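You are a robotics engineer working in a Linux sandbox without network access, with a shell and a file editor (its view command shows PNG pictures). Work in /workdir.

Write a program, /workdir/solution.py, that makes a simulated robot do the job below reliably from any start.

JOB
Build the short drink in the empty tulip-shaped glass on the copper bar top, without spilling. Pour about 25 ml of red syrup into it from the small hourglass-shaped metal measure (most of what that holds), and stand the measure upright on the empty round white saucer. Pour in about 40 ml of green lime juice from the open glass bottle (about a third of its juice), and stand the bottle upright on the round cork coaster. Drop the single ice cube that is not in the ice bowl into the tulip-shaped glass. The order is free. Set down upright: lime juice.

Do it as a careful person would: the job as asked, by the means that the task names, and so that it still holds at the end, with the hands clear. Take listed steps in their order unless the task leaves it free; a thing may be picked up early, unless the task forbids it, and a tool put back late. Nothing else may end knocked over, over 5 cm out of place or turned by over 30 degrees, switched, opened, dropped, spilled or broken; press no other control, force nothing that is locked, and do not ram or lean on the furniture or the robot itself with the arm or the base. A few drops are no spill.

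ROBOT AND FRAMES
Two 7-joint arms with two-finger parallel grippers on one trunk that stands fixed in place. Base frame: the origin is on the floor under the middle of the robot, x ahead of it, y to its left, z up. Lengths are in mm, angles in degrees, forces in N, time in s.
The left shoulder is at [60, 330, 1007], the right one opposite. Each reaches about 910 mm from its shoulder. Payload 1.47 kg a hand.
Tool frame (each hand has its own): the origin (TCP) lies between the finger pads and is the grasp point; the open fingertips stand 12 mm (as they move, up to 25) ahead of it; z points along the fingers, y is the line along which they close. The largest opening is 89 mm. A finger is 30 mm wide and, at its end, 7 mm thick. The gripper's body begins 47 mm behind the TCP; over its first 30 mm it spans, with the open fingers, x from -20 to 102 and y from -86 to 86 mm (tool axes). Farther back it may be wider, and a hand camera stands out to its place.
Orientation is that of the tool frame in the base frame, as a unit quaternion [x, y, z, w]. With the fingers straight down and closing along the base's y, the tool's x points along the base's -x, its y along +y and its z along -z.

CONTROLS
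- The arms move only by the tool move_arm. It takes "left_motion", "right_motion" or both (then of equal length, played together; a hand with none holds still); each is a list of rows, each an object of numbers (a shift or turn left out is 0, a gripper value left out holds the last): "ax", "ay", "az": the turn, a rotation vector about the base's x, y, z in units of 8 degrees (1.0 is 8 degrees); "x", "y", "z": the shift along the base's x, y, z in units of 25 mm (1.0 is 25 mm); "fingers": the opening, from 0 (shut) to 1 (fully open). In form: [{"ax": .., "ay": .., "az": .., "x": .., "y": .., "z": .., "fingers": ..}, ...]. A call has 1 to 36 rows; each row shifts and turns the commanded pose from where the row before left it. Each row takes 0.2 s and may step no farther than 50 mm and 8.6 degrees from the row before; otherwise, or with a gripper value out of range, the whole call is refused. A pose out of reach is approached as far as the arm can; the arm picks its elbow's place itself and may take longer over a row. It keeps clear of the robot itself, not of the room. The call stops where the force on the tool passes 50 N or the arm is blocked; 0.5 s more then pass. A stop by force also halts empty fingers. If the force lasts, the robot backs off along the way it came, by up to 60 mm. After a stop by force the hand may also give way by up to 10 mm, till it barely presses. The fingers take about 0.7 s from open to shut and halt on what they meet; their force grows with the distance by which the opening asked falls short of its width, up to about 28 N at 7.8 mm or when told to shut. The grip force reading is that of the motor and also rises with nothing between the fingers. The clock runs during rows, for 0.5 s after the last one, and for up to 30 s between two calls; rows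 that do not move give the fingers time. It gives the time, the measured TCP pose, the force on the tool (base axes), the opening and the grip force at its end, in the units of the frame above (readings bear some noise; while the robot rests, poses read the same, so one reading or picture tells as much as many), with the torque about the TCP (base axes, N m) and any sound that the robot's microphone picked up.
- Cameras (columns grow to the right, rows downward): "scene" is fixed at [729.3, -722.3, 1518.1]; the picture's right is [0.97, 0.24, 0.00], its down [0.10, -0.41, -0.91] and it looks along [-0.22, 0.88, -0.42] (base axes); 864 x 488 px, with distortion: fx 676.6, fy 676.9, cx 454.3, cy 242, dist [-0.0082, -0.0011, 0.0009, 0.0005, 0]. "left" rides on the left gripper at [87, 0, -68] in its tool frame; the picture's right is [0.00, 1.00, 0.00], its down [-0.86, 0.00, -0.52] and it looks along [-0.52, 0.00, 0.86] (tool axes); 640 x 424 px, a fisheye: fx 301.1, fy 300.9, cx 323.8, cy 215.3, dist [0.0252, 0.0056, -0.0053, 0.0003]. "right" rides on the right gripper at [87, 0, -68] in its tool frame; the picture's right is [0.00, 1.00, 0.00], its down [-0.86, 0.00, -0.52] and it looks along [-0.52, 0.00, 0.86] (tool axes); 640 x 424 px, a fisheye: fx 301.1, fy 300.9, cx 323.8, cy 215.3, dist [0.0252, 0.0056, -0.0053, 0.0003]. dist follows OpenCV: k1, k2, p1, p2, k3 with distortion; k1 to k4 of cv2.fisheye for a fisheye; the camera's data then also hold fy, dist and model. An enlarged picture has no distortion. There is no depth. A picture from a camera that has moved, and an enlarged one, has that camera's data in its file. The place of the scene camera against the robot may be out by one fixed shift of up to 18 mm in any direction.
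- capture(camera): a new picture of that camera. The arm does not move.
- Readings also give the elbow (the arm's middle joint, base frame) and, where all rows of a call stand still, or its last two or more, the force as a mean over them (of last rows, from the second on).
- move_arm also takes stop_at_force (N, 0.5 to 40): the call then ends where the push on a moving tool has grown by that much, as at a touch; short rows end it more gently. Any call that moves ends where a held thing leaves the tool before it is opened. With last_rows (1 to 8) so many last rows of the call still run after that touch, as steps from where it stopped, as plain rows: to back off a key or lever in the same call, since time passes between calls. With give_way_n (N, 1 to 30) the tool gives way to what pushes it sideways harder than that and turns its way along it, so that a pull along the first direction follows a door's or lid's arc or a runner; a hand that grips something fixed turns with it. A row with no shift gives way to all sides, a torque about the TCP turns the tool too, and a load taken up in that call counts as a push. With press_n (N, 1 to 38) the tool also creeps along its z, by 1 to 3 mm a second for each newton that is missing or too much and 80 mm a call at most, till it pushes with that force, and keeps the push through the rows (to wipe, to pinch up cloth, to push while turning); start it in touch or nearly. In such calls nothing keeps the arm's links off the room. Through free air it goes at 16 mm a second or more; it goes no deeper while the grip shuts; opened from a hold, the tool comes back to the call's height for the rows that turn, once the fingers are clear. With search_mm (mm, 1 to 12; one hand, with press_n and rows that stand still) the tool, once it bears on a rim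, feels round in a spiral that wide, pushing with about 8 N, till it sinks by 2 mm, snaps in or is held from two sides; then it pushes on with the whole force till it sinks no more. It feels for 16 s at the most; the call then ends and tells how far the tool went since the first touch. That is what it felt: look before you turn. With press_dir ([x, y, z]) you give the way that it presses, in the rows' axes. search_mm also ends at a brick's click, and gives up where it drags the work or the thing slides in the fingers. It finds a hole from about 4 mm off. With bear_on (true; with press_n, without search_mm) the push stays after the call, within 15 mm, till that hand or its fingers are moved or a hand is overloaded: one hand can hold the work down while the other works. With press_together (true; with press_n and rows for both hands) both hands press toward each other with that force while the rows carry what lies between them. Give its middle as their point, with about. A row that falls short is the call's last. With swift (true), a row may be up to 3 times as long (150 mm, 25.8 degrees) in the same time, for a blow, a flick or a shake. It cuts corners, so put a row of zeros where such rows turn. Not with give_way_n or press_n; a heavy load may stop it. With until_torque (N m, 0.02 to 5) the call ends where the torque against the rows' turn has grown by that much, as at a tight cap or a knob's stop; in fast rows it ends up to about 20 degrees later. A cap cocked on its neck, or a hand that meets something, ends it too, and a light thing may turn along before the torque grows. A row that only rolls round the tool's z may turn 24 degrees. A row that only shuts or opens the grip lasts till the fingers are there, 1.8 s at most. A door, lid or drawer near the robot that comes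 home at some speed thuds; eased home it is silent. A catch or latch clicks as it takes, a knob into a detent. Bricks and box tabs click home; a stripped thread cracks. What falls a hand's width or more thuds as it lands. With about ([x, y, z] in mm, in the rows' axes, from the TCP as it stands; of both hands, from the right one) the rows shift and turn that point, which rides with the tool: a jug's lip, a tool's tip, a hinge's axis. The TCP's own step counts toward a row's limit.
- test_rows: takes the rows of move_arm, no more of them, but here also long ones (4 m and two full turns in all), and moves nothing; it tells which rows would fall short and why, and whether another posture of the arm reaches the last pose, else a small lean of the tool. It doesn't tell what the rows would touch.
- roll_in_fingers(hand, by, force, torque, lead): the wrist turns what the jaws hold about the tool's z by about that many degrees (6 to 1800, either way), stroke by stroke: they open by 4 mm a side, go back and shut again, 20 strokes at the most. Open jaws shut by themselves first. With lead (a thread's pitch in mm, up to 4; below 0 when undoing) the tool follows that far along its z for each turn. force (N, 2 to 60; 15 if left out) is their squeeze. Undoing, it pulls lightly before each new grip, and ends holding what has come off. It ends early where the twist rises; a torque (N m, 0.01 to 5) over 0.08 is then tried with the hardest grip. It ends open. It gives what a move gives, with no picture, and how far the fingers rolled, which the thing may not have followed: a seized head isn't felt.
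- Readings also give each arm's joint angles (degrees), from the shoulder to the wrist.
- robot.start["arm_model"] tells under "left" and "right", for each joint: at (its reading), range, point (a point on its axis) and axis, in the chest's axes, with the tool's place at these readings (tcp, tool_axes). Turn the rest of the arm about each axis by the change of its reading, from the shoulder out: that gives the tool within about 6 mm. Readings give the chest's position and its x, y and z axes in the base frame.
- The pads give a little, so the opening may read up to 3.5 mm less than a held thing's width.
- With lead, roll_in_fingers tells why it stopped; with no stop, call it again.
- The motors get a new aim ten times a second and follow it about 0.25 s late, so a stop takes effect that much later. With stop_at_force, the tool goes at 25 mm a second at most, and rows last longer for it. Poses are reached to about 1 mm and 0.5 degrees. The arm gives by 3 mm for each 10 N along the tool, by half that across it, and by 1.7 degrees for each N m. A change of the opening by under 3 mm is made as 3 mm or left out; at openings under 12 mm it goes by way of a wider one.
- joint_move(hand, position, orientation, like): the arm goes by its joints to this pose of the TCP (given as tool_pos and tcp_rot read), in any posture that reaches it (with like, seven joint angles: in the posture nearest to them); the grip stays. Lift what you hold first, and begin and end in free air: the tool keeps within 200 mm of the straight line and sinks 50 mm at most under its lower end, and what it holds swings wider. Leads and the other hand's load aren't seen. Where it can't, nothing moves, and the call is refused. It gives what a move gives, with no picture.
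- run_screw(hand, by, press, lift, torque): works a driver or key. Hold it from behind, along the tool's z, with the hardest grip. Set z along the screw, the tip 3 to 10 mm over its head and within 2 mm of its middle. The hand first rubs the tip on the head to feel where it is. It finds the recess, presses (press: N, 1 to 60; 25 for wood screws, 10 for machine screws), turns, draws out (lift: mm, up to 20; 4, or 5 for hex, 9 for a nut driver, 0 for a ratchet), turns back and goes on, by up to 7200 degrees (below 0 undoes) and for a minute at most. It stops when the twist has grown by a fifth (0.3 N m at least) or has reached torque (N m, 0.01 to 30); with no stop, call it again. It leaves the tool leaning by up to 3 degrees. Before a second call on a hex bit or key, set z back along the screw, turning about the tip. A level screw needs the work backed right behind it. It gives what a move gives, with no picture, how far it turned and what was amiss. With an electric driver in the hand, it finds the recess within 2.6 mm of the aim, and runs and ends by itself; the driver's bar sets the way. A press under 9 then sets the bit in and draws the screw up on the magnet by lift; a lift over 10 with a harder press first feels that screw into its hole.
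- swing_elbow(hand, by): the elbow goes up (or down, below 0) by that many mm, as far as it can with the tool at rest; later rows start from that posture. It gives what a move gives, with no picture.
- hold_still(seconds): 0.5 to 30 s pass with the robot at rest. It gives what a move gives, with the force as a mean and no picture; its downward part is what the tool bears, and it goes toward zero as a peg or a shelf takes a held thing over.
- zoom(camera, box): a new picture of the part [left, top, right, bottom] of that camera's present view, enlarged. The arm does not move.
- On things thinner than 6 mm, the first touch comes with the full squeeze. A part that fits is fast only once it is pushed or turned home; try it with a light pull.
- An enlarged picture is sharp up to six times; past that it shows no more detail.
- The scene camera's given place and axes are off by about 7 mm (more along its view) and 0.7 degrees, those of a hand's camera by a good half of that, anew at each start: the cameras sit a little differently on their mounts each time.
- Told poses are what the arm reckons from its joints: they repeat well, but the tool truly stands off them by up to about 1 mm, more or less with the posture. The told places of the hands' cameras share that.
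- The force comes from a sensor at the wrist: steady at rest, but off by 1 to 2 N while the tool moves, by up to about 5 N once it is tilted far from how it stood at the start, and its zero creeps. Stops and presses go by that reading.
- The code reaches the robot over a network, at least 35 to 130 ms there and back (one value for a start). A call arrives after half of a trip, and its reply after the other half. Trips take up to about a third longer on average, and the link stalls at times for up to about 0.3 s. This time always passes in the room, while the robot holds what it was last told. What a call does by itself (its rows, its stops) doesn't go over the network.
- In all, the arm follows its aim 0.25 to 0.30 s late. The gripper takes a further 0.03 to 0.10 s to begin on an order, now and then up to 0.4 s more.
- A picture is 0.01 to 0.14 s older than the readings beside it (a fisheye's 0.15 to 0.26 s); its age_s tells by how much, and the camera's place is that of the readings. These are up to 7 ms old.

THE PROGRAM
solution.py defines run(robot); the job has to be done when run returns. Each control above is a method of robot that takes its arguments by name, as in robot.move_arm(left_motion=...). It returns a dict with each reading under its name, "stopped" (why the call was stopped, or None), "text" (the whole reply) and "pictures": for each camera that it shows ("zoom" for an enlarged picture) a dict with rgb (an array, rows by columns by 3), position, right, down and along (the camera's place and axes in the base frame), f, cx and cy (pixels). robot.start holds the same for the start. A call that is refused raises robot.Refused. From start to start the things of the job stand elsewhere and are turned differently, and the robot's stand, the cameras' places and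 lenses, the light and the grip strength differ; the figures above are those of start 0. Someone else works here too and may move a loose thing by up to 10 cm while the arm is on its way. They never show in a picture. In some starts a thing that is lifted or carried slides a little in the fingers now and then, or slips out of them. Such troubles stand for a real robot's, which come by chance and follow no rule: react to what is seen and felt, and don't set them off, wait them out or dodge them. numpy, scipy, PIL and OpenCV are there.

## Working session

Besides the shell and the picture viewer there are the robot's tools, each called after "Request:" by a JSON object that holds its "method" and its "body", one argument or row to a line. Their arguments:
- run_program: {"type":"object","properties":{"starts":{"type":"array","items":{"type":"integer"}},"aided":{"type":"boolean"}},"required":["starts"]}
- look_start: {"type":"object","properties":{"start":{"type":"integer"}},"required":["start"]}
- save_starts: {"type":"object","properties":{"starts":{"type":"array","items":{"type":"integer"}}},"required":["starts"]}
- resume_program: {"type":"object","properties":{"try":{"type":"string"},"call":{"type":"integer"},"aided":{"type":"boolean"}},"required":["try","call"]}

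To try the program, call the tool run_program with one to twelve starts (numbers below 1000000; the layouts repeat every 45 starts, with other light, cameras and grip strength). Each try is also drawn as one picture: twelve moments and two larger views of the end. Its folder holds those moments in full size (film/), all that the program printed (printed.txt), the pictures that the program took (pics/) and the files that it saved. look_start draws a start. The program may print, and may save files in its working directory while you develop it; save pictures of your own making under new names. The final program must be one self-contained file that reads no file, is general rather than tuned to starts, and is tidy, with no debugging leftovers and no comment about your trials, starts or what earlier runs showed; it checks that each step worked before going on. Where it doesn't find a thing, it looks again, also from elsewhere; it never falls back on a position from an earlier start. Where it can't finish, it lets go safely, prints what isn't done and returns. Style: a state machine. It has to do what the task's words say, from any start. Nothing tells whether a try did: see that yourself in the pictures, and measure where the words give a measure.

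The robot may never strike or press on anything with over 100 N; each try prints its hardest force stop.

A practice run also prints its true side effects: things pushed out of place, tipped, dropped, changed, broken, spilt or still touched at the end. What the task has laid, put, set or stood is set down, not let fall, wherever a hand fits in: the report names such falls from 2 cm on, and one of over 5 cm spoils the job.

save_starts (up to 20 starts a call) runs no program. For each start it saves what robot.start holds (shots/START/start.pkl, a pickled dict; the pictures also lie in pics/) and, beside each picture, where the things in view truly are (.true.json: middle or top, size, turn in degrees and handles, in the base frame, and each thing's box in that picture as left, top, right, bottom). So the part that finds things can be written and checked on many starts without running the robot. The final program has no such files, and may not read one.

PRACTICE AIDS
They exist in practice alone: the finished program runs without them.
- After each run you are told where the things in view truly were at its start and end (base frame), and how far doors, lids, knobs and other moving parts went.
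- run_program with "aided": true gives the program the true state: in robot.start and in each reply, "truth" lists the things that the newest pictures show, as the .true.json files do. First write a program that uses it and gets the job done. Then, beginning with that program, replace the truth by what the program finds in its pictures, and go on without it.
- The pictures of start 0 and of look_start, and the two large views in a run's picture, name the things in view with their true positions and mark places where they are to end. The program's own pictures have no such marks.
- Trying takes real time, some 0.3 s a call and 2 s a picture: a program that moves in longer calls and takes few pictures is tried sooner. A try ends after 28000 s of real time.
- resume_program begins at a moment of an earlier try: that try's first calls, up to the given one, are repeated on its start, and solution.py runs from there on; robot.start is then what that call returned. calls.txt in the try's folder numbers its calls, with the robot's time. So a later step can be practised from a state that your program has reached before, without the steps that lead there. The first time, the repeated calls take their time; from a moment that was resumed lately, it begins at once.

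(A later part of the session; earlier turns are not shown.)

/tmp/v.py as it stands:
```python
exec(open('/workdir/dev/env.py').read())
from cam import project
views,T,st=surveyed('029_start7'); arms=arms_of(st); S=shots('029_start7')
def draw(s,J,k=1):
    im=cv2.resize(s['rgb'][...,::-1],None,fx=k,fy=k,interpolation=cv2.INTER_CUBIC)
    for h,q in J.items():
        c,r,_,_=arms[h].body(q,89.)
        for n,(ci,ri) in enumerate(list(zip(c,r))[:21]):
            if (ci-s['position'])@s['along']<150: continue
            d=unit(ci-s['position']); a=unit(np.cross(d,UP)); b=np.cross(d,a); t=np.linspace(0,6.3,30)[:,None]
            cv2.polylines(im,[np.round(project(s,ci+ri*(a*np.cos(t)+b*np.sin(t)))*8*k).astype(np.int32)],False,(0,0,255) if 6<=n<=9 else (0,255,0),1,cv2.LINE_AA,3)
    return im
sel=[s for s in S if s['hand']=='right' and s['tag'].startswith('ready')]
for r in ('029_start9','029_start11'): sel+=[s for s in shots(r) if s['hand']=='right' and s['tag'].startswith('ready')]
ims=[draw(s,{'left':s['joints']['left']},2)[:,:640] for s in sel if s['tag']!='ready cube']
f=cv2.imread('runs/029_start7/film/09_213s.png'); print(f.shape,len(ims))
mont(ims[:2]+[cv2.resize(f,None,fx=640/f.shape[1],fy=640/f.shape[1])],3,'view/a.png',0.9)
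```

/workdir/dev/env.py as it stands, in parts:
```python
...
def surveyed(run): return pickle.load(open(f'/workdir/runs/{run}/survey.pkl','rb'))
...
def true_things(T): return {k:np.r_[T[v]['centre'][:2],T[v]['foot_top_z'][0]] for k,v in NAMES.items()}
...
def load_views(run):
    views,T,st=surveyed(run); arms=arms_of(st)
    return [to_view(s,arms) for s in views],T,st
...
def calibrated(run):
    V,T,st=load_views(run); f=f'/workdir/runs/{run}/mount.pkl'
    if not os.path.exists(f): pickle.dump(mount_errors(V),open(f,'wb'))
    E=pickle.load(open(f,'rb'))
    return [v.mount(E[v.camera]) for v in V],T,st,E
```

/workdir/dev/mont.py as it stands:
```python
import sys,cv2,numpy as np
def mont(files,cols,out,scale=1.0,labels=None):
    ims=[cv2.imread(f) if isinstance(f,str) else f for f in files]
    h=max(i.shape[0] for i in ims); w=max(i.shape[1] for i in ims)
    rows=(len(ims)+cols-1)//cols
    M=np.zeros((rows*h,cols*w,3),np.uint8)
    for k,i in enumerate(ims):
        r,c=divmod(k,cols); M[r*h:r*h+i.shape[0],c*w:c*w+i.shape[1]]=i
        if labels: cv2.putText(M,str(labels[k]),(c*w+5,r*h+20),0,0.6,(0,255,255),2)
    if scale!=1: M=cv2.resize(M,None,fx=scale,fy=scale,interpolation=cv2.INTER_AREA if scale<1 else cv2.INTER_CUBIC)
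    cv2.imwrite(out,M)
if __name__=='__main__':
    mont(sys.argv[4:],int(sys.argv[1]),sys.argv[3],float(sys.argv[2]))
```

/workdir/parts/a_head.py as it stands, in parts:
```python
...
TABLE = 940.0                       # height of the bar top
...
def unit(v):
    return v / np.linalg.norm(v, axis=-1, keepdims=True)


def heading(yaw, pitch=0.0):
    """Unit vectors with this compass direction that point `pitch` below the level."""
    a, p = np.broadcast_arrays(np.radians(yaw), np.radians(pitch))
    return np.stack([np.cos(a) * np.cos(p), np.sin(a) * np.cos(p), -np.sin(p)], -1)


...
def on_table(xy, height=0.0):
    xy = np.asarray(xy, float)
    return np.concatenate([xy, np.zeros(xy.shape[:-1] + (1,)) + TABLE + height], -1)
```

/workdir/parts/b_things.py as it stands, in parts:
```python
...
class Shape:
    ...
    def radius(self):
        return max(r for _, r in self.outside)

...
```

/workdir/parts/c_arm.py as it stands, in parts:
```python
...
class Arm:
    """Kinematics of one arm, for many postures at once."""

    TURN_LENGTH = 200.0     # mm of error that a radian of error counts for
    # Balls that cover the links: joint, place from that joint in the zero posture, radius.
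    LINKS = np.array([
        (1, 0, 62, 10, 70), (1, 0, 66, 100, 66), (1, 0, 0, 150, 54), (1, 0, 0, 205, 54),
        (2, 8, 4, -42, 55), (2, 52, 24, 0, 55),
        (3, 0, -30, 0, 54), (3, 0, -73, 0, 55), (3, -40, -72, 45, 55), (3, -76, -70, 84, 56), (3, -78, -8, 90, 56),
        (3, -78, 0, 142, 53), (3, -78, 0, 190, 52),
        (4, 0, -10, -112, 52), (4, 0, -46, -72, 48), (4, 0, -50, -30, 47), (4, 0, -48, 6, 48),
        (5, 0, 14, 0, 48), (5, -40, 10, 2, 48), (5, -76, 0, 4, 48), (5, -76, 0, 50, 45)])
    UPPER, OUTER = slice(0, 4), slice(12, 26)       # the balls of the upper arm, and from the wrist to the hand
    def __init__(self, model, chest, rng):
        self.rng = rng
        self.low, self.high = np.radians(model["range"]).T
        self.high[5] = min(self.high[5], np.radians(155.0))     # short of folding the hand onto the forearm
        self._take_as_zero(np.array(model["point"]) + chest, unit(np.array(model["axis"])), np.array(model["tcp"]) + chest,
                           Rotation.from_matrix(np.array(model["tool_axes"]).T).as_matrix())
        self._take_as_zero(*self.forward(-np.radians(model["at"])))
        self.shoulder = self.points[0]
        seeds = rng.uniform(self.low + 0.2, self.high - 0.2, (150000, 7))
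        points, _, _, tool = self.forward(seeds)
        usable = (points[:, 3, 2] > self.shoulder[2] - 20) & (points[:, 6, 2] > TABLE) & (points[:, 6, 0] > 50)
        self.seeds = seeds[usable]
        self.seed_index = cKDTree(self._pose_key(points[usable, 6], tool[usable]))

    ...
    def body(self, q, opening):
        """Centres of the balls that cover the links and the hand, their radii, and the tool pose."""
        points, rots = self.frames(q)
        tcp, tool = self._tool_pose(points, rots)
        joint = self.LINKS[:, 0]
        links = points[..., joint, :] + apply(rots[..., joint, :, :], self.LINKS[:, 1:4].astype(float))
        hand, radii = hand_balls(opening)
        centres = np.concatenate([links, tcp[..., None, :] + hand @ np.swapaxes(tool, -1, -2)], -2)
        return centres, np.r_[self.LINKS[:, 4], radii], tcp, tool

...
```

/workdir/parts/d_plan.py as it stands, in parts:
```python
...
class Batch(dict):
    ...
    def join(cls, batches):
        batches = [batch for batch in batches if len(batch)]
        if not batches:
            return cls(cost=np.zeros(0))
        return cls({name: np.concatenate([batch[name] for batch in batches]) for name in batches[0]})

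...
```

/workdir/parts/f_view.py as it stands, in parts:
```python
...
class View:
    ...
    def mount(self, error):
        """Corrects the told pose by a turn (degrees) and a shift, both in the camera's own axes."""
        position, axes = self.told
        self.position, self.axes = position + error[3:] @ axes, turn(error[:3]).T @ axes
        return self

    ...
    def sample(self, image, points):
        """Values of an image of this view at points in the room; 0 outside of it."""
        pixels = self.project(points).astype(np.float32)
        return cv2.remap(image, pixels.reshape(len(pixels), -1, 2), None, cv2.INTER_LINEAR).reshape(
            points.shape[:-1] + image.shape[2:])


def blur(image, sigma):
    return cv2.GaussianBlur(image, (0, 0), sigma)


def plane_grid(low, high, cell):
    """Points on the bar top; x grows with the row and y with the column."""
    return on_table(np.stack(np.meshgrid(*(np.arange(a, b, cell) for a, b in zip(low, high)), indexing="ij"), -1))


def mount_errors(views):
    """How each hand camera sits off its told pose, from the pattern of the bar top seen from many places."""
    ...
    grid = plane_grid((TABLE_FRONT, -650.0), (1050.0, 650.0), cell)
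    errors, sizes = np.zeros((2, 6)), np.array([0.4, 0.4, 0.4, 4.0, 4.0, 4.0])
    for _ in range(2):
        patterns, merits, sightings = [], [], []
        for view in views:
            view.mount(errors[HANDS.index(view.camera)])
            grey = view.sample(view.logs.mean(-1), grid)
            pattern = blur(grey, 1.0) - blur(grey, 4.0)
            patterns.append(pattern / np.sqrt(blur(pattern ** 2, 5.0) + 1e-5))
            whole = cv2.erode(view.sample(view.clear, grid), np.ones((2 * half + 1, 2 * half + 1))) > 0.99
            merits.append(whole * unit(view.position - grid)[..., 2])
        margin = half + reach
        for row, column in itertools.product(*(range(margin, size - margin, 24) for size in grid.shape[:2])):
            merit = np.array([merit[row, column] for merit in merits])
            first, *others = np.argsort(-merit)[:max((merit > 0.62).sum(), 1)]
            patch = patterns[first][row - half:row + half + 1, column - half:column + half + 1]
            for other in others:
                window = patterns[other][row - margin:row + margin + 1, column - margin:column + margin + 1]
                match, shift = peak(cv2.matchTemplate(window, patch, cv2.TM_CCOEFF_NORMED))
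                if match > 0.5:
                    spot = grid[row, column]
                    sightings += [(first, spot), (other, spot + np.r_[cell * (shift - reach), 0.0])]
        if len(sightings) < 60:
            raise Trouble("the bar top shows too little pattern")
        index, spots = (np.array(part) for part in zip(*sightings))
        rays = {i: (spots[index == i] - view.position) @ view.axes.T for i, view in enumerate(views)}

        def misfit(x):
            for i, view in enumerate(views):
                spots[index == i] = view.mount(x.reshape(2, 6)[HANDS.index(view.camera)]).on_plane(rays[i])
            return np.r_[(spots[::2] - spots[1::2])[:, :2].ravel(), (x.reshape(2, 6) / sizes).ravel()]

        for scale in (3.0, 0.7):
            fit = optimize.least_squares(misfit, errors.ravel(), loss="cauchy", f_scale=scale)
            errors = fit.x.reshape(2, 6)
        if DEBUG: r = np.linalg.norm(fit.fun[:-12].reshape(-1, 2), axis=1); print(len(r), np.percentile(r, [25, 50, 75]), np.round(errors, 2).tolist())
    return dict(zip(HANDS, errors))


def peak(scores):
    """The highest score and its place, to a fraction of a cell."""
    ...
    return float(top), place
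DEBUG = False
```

View /workdir/view/a.png

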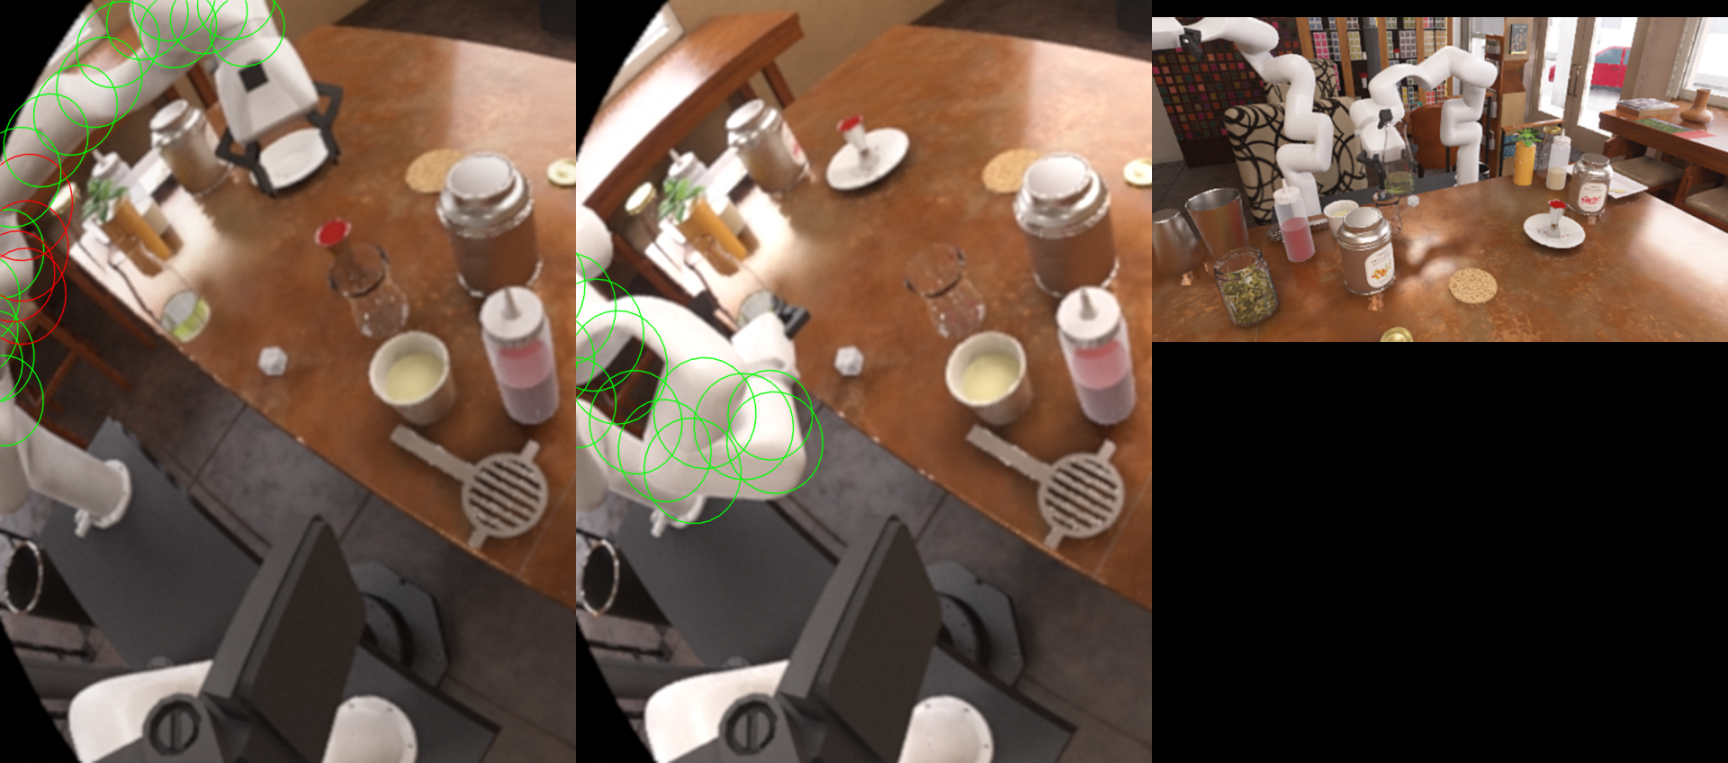

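```bash
cd /workdir; python3 - <<'EOF'
p='parts/c_arm.py'; s=open(p).read()
s=s.replace("    # Balls that cover the links: joint, place from that joint in the zero posture, radius.","    # Balls that cover the links of the right arm: joint, place from it in the zero posture, radius.")
s=s.replace("        self.shoulder = self.points[0]\n","        self.shoulder = self.points[0]\n        self.link_places = self.LINKS[:, 1:4] * [1.0, -np.sign(self.shoulder[1]), 1.0]      # the left arm is its mirror image\n")
s=s.replace("self.LINKS[:, 1:4].astype(float))","self.link_places)")
open(p,'w').write(s)
s=open('/tmp/v.py').read()
s=s[:s.index("f=cv2.imread")]+'''
sc=st['pictures']['scene']
ims=ims[1:2]+ims[3:6:2]+[draw(sc,{'left':np.radians(st['left_joint angles'])},2)[:848,100:740]]
for r in ('029_start9','029_start11'):
    st2=surveyed(r)[2]; ims.append(draw(st2['pictures']['scene'],{'left':np.radians(st2['left_joint angles'])},2)[:848,100:740])
mont(ims,3,'view/a.png',0.75)
'''
open('/tmp/v.py','w').write(s)
EOF
python3 /tmp/v.py
```

```text
(no output)
```

View /workdir/view/a.png

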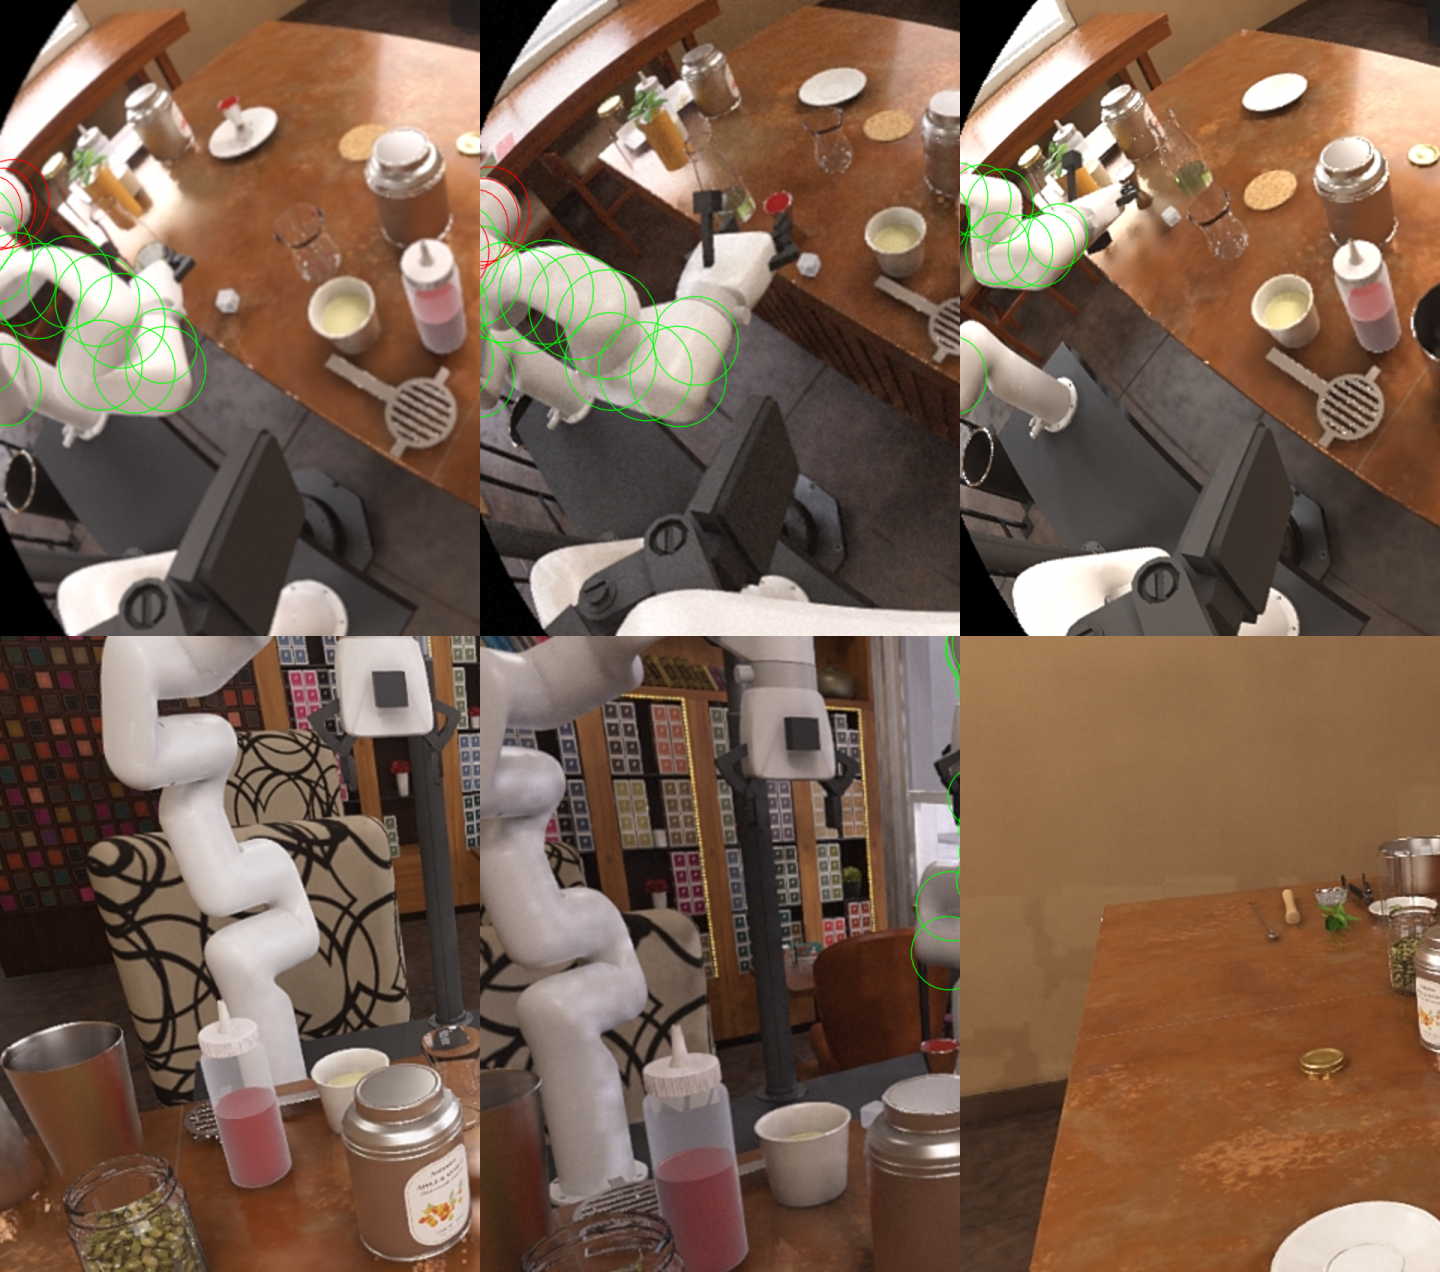

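```bash
cd /workdir; cat > parts/g_survey.py <<'EOF'
# ---------------------------------------------------------------- what stands on the bar top

def edge_field(logs):
    """Edges as vectors at twice the angle of their normal, nearly 1 long where they stand out."""
    logs = blur(logs, 0.6)
    across, along = cv2.Sobel(logs, -1, 0, 1, scale=0.125), cv2.Sobel(logs, -1, 1, 0, scale=0.125)
    parts = across ** 2 - along ** 2, 2 * across * along, across ** 2 + along ** 2
    tensor = blur(np.stack([part.mean(-1) for part in parts], -1), 0.8)
    return tensor[..., :2] / (tensor[..., 2] + 0.7 * blur(tensor[..., 2], 3.5) + 0.016 ** 2)[..., None]


class Sweep:
    """Lays the edges of many views on level planes; they add up only at the height where they truly are."""

    CELL, LOW, SHAPE = 2.0, np.array([280.0, -780.0]), (400, 790)
    HEIGHTS = np.arange(0.0, 270.0, 4.0)

    def __init__(self, views):
        self.views, self.layers, self.corners = views, [], []
        for view in views:
            grid = plane_grid(view.position[:2] - 680.0, view.position[:2] + 680.0, self.CELL)
            clear = cv2.erode(view.sample(view.clear, grid), np.ones((3, 3))) > 0.99
            left, top, width, height = cv2.boundingRect(clear.astype(np.uint8))
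            grid, clear = (part[top:top + height + 1, left:left + width + 1] for part in (grid, clear))
            edges = edge_field(view.sample(view.logs, grid))
            self.layers.append(np.dstack([edges, np.ones(clear.shape, np.float32)]) * clear[..., None])
            self.corners.append(grid[0, 0, :2])

    def _mapping(self, i, height):
        eye = self.views[i].position
        scale = (eye[2] - TABLE) / (eye[2] - TABLE - height)
        offset = (eye[:2] + (self.LOW - eye[:2]) * scale - self.corners[i]) / self.CELL
        return np.array([[scale, 0.0, offset[1]], [0.0, scale, offset[0]]])

    def _laid(self, layer, i, height):
        return cv2.warpAffine(layer, self._mapping(i, height), self.SHAPE[::-1], flags=cv2.INTER_LINEAR | cv2.WARP_INVERSE_MAP)

    def total(self, height):
        """The sum of the edges on this plane, and the number of views that show each spot."""
        total = sum(self._laid(layer, i, height) for i, layer in enumerate(self.layers))
        return total[..., :2], total[..., 2]

    def rings(self, height, radius):
        """How clearly a level ring of this size shows round each spot."""
        edges, count = self.total(height)
        reach = int(radius / self.CELL) + 4
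        x, y = np.mgrid[-reach:reach + 1, -reach:reach + 1] * self.CELL
        band, twice = np.exp(-((np.hypot(x, y) - radius) / 2.0) ** 2), 2 * np.arctan2(y, x)
        return sum(cv2.filter2D(edges[..., i] / (count + 2.0), -1, band * wave(twice) / band.sum())
                   for i, wave in enumerate((np.cos, np.sin)))

    def agreement(self):
        """For each height, how well the views agree on edges; each edge counts only where it fits best."""
        strengths, counts = [], []
        for height in self.HEIGHTS:
            edges, count = self.total(height)
            counts.append(count.astype(np.uint8))
            strengths.append(np.linalg.norm(edges, axis=-1) / np.sqrt(count + 2.0))
        rivals = []
        for i, layer in enumerate(self.layers):
            best = np.zeros(layer.shape[:2], np.float32)
            for height, strength in zip(self.HEIGHTS, strengths):
                np.maximum(best, cv2.warpAffine(strength, self._mapping(i, height), best.shape[::-1]), out=best)
            rivals.append(np.dstack([layer[..., :2], best]))
        for height, strength, count in zip(self.HEIGHTS, strengths, counts):
            laid = (self._laid(layer, i, height) for i, layer in enumerate(rivals))
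            edges = sum(part[..., :2] * (strength > 0.85 * part[..., 2])[..., None] for part in laid)
            strength[:] = np.linalg.norm(edges, axis=-1) / np.sqrt(count + 2.0)
        return np.array(strengths), np.array(counts)
EOF
cat > /tmp/v.py <<'EOF'
exec(open('/workdir/dev/env.py').read())
RING=dict(saucer=(20,74.5),coaster=(6,50),measure=(88,21.5),glass=(110,34),bottle=(169,24),cube=(25,14))
COL=dict(saucer=(8,45),coaster=(6,35),measure=(86,12),glass=(20,15),bottle=(12,18),cube=(22,7))
def colour(V,xy,z,r):
    P=on_table(xy+np.concatenate([heading(np.arange(0,360,30.))[:,:2]*r*k for k in (0.4,0.8,1)]),z)[None]; out=[]
    for v in V:
        if v.sample(v.clear,P).min()>0.99 and unit(v.position-P[0,0])[2]>0.6:
            l=np.median(v.sample(v.logs,P)[0],0)-v.table; out.append([l[0]-l[1],l[1]-l[2],l.mean()])
    return np.round(np.median(out,0)*100).astype(int).tolist() if out else None
for run in sys.argv[1:]:
    V,T,st,E=calibrated(run); t=time.time(); S=Sweep(V); tt=true_things(T); print(run,len(V),'%.0fs'%(time.time()-t))
    g=plane_grid((480,-500),(950,500),10.)
    for v in V: v.table=np.median(v.sample(v.logs,g)[v.sample(v.clear,g)>0.99],0)
    for n,(z,r) in RING.items():
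        R=S.rings(z,r); o=[]
        for k in range(3):
            top,p=peak(R); xy=S.LOW+p*S.CELL; d=xy-tt[n][:2]
            o.append('%.2f %s %s'%(top,np.round(d,1) if np.abs(d).max()<10 else xy.astype(int),colour(V,xy,*COL[n]))); cv2.circle(R,(int(p[1]),int(p[0])),20,0,-1)
        print('  ',n,' | '.join(o))
EOF
export OMP_NUM_THREADS=1 OPENBLAS_NUM_THREADS=1; python3 /tmp/v.py 029_start6 029_start7 029_start8 > /tmp/o0.txt & python3 /tmp/v.py 029_start9 029_start10 029_start11 > /tmp/o1.txt; wait; cat /tmp/o0.txt /tmp/o1.txt
```

```text
029_start6 26 3s
   saucer 0.54 [-2.3  0.8] [-36, -40, 76] | 0.20 [ 587 -771] [-33, -35, 70] | 0.13 [580 645] [-31, -40, 73]
   coaster 0.49 [-2.   1.5] [-20, -13, 53] | 0.20 [ 664 -153] [4, -16, -31] | 0.19 [627 483] [-8, -14, -10]
   measure 0.38 [-1.4 -1.3] [103, -32, -43] | 0.16 [ 514 -286] [4, -39, 19] | 0.11 [ 480 -669] [-1, -24, -49]
   glass 0.28 [-1.4  0.4] [3, -9, -18] | 0.22 [ 662 -372] [-19, -7, -26] | 0.14 [642 495] [-19, -20, 13]
   bottle 0.32 [ 522 -286] [-2, -42, -7] | 0.30 [-0.7 -0.3] [-17, -7, -21] | 0.24 [405 516] [-4, -11, -14]
   cube 0.37 [-1.5  0.2] [-30, -35, 51] | 0.17 [634 705] [-31, -41, 71] | 0.17 [ 696 -713] [-52, 35, 3]
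029_start7 25 3s
   saucer 0.58 [-1.4 -1.5] [-32, -35, 69] | 0.15 [478 590] [-26, -27, 49] | 0.14 [582 593] [-27, -35, 66]
   coaster 0.49 [-1.7 -0.7] [-16, -8, 50] | 0.17 [ 665 -206] [0, -13, -27] | 0.17 [683 246] [-32, -35, 69]
   measure 0.37 [-1.9 -2.7] [94, -29, -41] | 0.18 [ 513 -337] [-6, -34, 30] | 0.13 [470 579] [-29, -32, 55]
   glass 0.28 [-1.8 -1.4] [-1, -11, -16] | 0.24 [ 661 -422] [-20, -6, -33] | 0.15 [ 451 -591] [1, -20, -40]
   bottle 0.31 [ 521 -338] [-5, -34, 0] | 0.28 [486 432] [-22, -18, 35] | 0.27 [-0.9 -1.8] [-16, -4, -33]
   cube 0.32 [-1.5 -1.4] [-28, -33, 54] | 0.19 [636 653] [-28, -37, 66] | 0.19 [ 728 -753] [-52, 43, -4]
029_start8 26 2s
   saucer 0.60 [-0.4 -1.7] [-36, -38, 88] | 0.16 [480 590] [-26, -32, 57] | 0.15 [583 593] [-30, -37, 76]
   coaster 0.50 [-0.4 -1.7] [-16, -7, 55] | 0.21 [ 664 -206] [1, -10, -26] | 0.17 [ 456 -240] [-23, -26, 15]
   measure 0.39 [-0.7 -2.5] [82, -33, -26] | 0.18 [ 515 -339] [3, -36, 21] | 0.11 [398  -5] [9, -2, -22]
   glass 0.30 [ 0.2 -1.3] [1, -12, -22] | 0.25 [ 662 -423] [-21, -10, -30] | 0.15 [ 452 -592] [-4, -16, -45]
   bottle 0.34 [ 522 -338] [0, -36, -12] | 0.31 [ 0.3 -1.4] [-22, 3, -24] | 0.28 [404 461] [0, -11, -18]
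   cube 0.35 [ 0.1 -1.7] [-32, -36, 58] | 0.19 [ 728 -752] [-55, 40, 1] | 0.19 [637 653] [-30, -38, 76]
029_start9 25 3s
   saucer 0.55 [-0.6  1.1] [-34, -34, 89] | 0.14 [629 595] [-30, -28, 64] | 0.14 [732 595] [-31, -36, 86]
   coaster 0.46 [-0.4  1.8] [-18, -7, 61] | 0.18 [ 814 -204] [-4, -15, -18] | 0.16 [899 174] [-34, -34, 90]
   measure 0.39 [ 0.9 -1.6] [86, -32, -29] | 0.17 [ 667 -338] [0, -39, 36] | 0.10 [ 605 -732] [-4, -21, -31]
   glass 0.29 [0.  0.8] [-2, -11, -1] | 0.21 [ 812 -421] [-26, -15, -35] | 0.15 [799 444] [-12, -19, 13]
   bottle 0.37 [ 673 -336] [-9, -39, 11] | 0.33 [554 463] [2, -10, -13] | 0.28 [638 435] [-24, -23, 46]
   cube 0.31 [0.4 0.3] [-33, -35, 72] | 0.17 [786 657] [-31, -36, 84] | 0.17 [ 880 -750] [-57, 28, 24]
029_start10 25 3s
   saucer 0.53 [-1.1 -1.6] [-37, -38, 86] | 0.29 [ 584 -667] [-31, -32, 66] | 0.12 [ 699 -761] [10, 10, -27]
   coaster 0.43 [-0.9 -1.6] [-19, -8, 58] | 0.18 [768 336] [-37, -39, 87] | 0.18 [ 594 -662] [-32, -28, 60]
   measure 0.38 [-2.1 -2.9] [87, -31, -33] | 0.15 [ 514 -191] [5, -37, 10] | 0.11 [417 102] [4, -7, -21]
   glass 0.27 [-2.  -1.6] [-1, -12, -15] | 0.25 [ 664 -274] [-21, -8, -25] | 0.14 [685 -60] [-2, -16, -18]
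   bottle 0.31 [ 522 -189] [-1, -35, -11] | 0.30 [-2.2 -2.2] [-22, 4, -9] | 0.28 [407 611] [5, -10, -31]
   cube 0.30 [-0.8 -2.4] [-33, -36, 52] | 0.17 [ 798 -696] [-13, -1, 27] | 0.16 [ 729 -609] [-54, 36, -8]
029_start11 25 3s
   saucer 0.57 [ 0.  -0.3] [-36, -39, 81] | 0.20 [ 588 -773] [-31, -31, 66] | 0.14 [481 644] [-26, -31, 49]
   coaster 0.52 [ 0.6 -0.3] [-14, -5, 45] | 0.21 [ 666 -155] [1, -14, -27] | 0.18 [629 482] [-6, -11, -15]
   measure 0.40 [-0.1 -0.7] [89, -29, -46] | 0.17 [ 516 -286] [9, -34, 12] | 0.14 [1078  -31] [-18, -30, -5]
   glass 0.32 [ 0.5 -1. ] [1, -11, -13] | 0.26 [ 662 -375] [-19, -5, -36] | 0.16 [645 492] [-19, -26, 13]
   bottle 0.34 [ 524 -288] [-2, -35, -6] | 0.30 [ 0.8 -1.1] [-19, -3, -10] | 0.27 [406 511] [2, -8, -29]
   cube 0.36 [ 0.8 -0.9] [-31, -35, 58] | 0.18 [638 705] [-31, -38, 70] | 0.18 [ 699 -715] [-58, 36, -5]
```

```bash
cd /workdir; python3 - <<'EOF'
p='parts/f_view.py'; s=open(p).read()
s=s.replace('''            patterns.append(pattern / np.sqrt(blur(pattern ** 2, 5.0) + 1e-5))
            whole = cv2.erode(view.sample(view.clear, grid), np.ones((2 * half + 1, 2 * half + 1))) > 0.99
''','''            patterns.append(pattern / np.sqrt(blur(pattern ** 2, 5.0) + 1e-5))
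            bare = view.sample(view.clear, grid) * (np.abs(pattern) < LIM[0])
            whole = cv2.erode(bare, np.ones((2 * half + 1, 2 * half + 1))) > 0.99
''').replace("(merit > 0.62)","(merit > LIM[1])").replace("match > 0.5","match > LIM[2]").replace("size - margin, 24)","size - margin, 16)")
s+="LIM=[0.12,0.62,0.5]\n"
open(p,'w').write(s)
EOF
cat > /tmp/v.py <<'EOF'
exec(open('/workdir/dev/env.py').read())
RING=dict(saucer=(20,74.5),coaster=(6,50),glass=(110,34),cube=(25,14),measure=(88,21.5))
for run in sys.argv[1:]:
    V,T,st=load_views(run); tt=true_things(T); print(run)
    for LIM in ([0.15,0.55,0.4],[0.08,0.55,0.4],[0.08,0.55,0.55]):
        DEBUG=True; E=mount_errors(V); [v.mount(E[v.camera]) for v in V]; S=Sweep(V); o=[]
        for n,(z,r) in RING.items():
            top,p=peak(S.rings(z,r)); o.append(np.r_[S.LOW+p*S.CELL-tt[n][:2],top*100])
        print('   ',LIM,np.mean(o,0))
EOF
export OMP_NUM_THREADS=1 OPENBLAS_NUM_THREADS=1; python3 /tmp/v.py 029_start6 029_start7  > /tmp/o0.txt & python3 /tmp/v.py 029_start8 029_start10 > /tmp/o1.txt; wait; cat /tmp/o0.txt /tmp/o1.txt | awk '/^[0-9]+ /{l=$0;next}{print $0, l}' | cut -c1-190
```

```text
029_start6 
    [0.15, 0.55, 0.4] [-1.7  0.2 41.6] 6672 [1.1 1.9 3.1] [[0.03, -0.01, 0.16, -3.56, -2.22, 5.44], [-0.18, -0.31, -0.19, 3.74, 0.49, 4.36]]
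    [0.08, 0.55, 0.4] [-1.6  0.1 41.6] 4159 [1.2 2.  3.2] [[-0.03, 0.04, 0.15, -3.92, -2.8, 5.01], [-0.14, -0.3, -0.18, 3.48, 0.71, 4.4]]
    [0.08, 0.55, 0.55] [-1.5  0.2 41.7] 2698 [1.1 1.7 2.7] [[0.0, 0.05, 0.15, -4.25, -2.54, 4.92], [-0.12, -0.29, -0.16, 3.32, 0.92, 4.26]]
029_start7 2698 [1.1 1.7 2.7] [[0.0, 0.05, 0.15, -4.25, -2.54, 4.92], [-0.12, -0.29, -0.16, 3.32, 0.92, 4.26]]
    [0.15, 0.55, 0.4] [-1.9 -1.6 40.9] 7090 [0.8 1.4 2.7] [[0.32, 0.0, -0.44, 6.87, 2.9, 0.28], [-0.08, 0.02, 0.09, 2.42, -0.7, 15.11]]
    [0.08, 0.55, 0.4] [-1.9 -1.5 40.9] 5128 [0.8 1.4 2.6] [[0.33, 0.01, -0.44, 6.73, 2.96, 0.31], [-0.04, 0.03, 0.1, 2.45, -0.48, 15.01]]
    [0.08, 0.55, 0.55] [-1.8 -1.5 40.9] 4083 [0.7 1.2 2. ] [[0.33, 0.02, -0.44, 6.64, 2.9, 0.33], [-0.06, 0.02, 0.1, 2.45, -0.59, 14.98]]
029_start8 4083 [0.7 1.2 2. ] [[0.33, 0.02, -0.44, 6.64, 2.9, 0.33], [-0.06, 0.02, 0.1, 2.45, -0.59, 14.98]]
    [0.15, 0.55, 0.4] [-0.3 -1.7 42.9] 7134 [0.8 1.5 2.6] [[-0.07, 0.14, -0.25, 1.79, 5.2, 0.46], [-0.56, 0.06, 0.18, -0.14, 2.12, 1.4]]
    [0.08, 0.55, 0.4] [-0.2 -1.7 43. ] 4482 [0.9 1.5 2.6] [[-0.1, 0.14, -0.26, 1.82, 4.93, 0.51], [-0.56, 0.08, 0.18, -0.22, 1.95, 1.18]]
    [0.08, 0.55, 0.55] [-0.2 -1.6 42.9] 3559 [0.8 1.3 2.1] [[-0.09, 0.14, -0.27, 1.78, 5.07, 0.51], [-0.56, 0.09, 0.18, -0.33, 1.95, 1.11]]
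029_start10 3559 [0.8 1.3 2.1] [[-0.09, 0.14, -0.27, 1.78, 5.07, 0.51], [-0.56, 0.09, 0.18, -0.33, 1.95, 1.11]]
    [0.15, 0.55, 0.4] [-1.6 -1.8 38.4] 6268 [1.2 2.1 4.3] [[-0.01, 0.26, -0.32, -1.11, -0.12, -1.58], [0.36, -0.57, 0.19, 6.97, 1.49, 9.84]]
    [0.08, 0.55, 0.4] [-1.6 -1.9 38.1] 3730 [1.4 2.6 4.9] [[-0.06, 0.25, -0.34, -1.15, -0.41, -1.49], [0.54, -0.52, 0.22, 6.18, 2.92, 10.36]]
    [0.08, 0.55, 0.55] [-1.7 -2.  38.2] 2618 [1.2 2.  3.8] [[-0.04, 0.26, -0.33, -1.08, -0.33, -1.51], [0.46, -0.55, 0.19, 6.48, 2.36, 10.54]]
```

```bash
cd /workdir; python3 - <<'EOF'
p='parts/f_view.py'; s=open(p).read()
s=s.replace("LIM[0]","0.12").replace("LIM[1]","0.55").replace("LIM[2]","0.55").replace("LIM=[0.12,0.62,0.5]\n","").replace("size - margin, 16)","size - margin, 20)")
s=s.replace("        if DEBUG: r = np.linalg.norm(fit.fun[:-12].reshape(-1, 2), axis=1); print(len(r), np.percentile(r, [25, 50, 75]), np.round(errors, 2).tolist())\n","").replace("DEBUG = False\n","")
open(p,'w').write(s)
EOF
cat > /tmp/v.py <<'EOF'
exec(open('/workdir/dev/env.py').read())
RING=dict(glass=(110,34),bottle=(169,24))
COL=dict(glass=[(60,12),(105,20)],bottle=[(12,18),(169,14)])
def colour(V,xy,z,r):
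    P=on_table(xy+np.concatenate([heading(np.arange(0,360,30.))[:,:2]*r*k for k in (0.4,0.8,1)]),z)[None]; out=[]
    for v in V:
        if v.sample(v.clear,P).min()>0.99 and unit(v.position-P[0,0])[2]>0.6:
            s=v.sample(v.logs,P)[0]; l=np.median(s,0)-v.table; out.append([l[0]-l[1],l[1]-l[2],l.mean(),s.mean(1).std()])
    return np.round(np.median(out,0)*100).astype(int).tolist() if out else None
for run in sys.argv[1:]:
    V,T,st,E=calibrated(run); t=time.time(); S=Sweep(V); tt=true_things(T); print(run,len(V),'%.0fs'%(time.time()-t))
    g=plane_grid((480,-500),(950,500),10.)
    for v in V: v.table=np.median(v.sample(v.logs,g)[v.sample(v.clear,g)>0.99],0)
    for n,(z,r) in RING.items():
        R=S.rings(z,r); N=np.array([[S.rings(z+dz,r+dr) for dr in (-6,-3,0,3,6)] for dz in (-12,-6,0,6,12)])
        for k in range(2 if n=='glass' else 4):
            top,p=peak(R); xy=S.LOW+p*S.CELL; d=xy-tt[n][:2]; i,j=np.round(p).astype(int); nb=N[:,:,i-2:i+3,j-2:j+3].max((2,3))
            print('  ',n,'%.2f'%top,'TRUE' if np.abs(d).max()<10 else xy.astype(int),[colour(V,xy,*c) for c in COL[n]],*([(nb*100).astype(int).tolist()] if n=='glass' else [])); cv2.circle(R,(j,i),20,0,-1)
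EOF
export OMP_NUM_THREADS=1 OPENBLAS_NUM_THREADS=1; python3 /tmp/v.py 029_start6 029_start7  > /tmp/o0.txt & python3 /tmp/v.py 029_start9 029_start10  > /tmp/o1.txt; wait; cat /tmp/o0.txt /tmp/o1.txt
```

```text
029_start6 26 2s
   glass 0.28 TRUE [[3, -9, -15, 11], [6, -4, -17, 15]] [[14, 19, 16, 12, 6], [15, 20, 23, 21, 13], [14, 23, 28, 21, 13], [15, 20, 19, 14, 9], [11, 12, 12, 10, 7]]
   glass 0.22 [ 662 -372] [[-20, -2, -15, 19], [-6, 6, -7, 20]] [[8, 13, 17, 18, 19], [12, 19, 22, 22, 19], [17, 19, 21, 22, 21], [17, 21, 21, 22, 21], [16, 20, 24, 24, 15]]
   bottle 0.32 [ 522 -286] [[-2, -42, -7, 6], [-29, -34, 60, 15]]
   bottle 0.30 TRUE [[-17, -7, -21, 11], [0, -1, -14, 8]]
   bottle 0.24 [405 516] [[-4, -11, -14, 14], [-16, 8, 20, 16]]
   bottle 0.22 [486 483] [[-25, -19, 37, 13], [-28, -36, 63, 14]]
029_start7 25 3s
   glass 0.28 TRUE [[-2, -8, -12, 20], [0, -6, -6, 12]] [[17, 20, 15, 12, 8], [14, 20, 23, 22, 16], [13, 21, 28, 23, 14], [15, 18, 17, 14, 9], [10, 10, 9, 7, 6]]
   glass 0.24 [ 661 -422] [[-21, 2, -17, 19], [-11, 7, -8, 19]] [[7, 13, 17, 18, 20], [13, 19, 23, 23, 19], [17, 20, 23, 23, 22], [18, 20, 21, 23, 21], [17, 20, 23, 23, 15]]
   bottle 0.31 [ 521 -338] [[-5, -34, 0, 8], [-29, -31, 63, 15]]
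   bottle 0.28 [486 432] [[-22, -18, 35, 9], [-26, -34, 59, 12]]
   bottle 0.27 TRUE [[-16, -4, -33, 11], [7, 1, -26, 9]]
   bottle 0.26 [403 461] [[2, -12, -31, 10], [-13, 5, 25, 19]]
029_start9 25 2s
   glass 0.29 TRUE [[-2, -7, 6, 15], [2, -4, 5, 12]] [[14, 17, 14, 11, 6], [15, 19, 22, 22, 16], [14, 22, 29, 23, 15], [14, 18, 18, 14, 10], [9, 10, 8, 6, 3]]
   glass 0.21 [ 812 -421] [[-27, -8, -10, 25], [-10, 5, 1, 29]] [[6, 9, 14, 17, 18], [12, 18, 23, 20, 17], [16, 19, 21, 21, 20], [17, 18, 22, 22, 20], [16, 20, 23, 23, 17]]
   bottle 0.37 [ 673 -336] [[-9, -39, 11, 6], [-34, -34, 82, 17]]
   bottle 0.33 [554 463] [[2, -10, -13, 7], [-22, -2, 64, 12]]
   bottle 0.28 [638 435] [[-24, -23, 46, 8], [-29, -34, 74, 13]]
   bottle 0.27 TRUE [[-21, -3, -8, 12], [-3, -2, 11, 11]]
029_start10 25 3s
   glass 0.27 TRUE [[1, -8, -18, 16], [4, -2, -18, 8]] [[18, 20, 17, 12, 9], [17, 22, 24, 21, 15], [14, 23, 27, 23, 15], [15, 21, 22, 18, 13], [13, 16, 16, 13, 8]]
   glass 0.25 [ 664 -274] [[-20, -2, -16, 21], [-8, 7, -10, 26]] [[10, 14, 16, 17, 18], [15, 20, 24, 22, 19], [18, 21, 24, 22, 20], [17, 20, 21, 21, 19], [16, 18, 21, 21, 15]]
   bottle 0.31 [ 522 -189] [[-1, -35, -11, 8], [-30, -33, 57, 15]]
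   bottle 0.30 TRUE [[-22, 4, -9, 10], [-4, -10, 0, 8]]
   bottle 0.28 [407 611] [[5, -10, -31, 12], [-19, 3, 15, 8]]
   bottle 0.24 [486 581] [[-24, -22, 45, 9], [-32, -37, 67, 16]]
```

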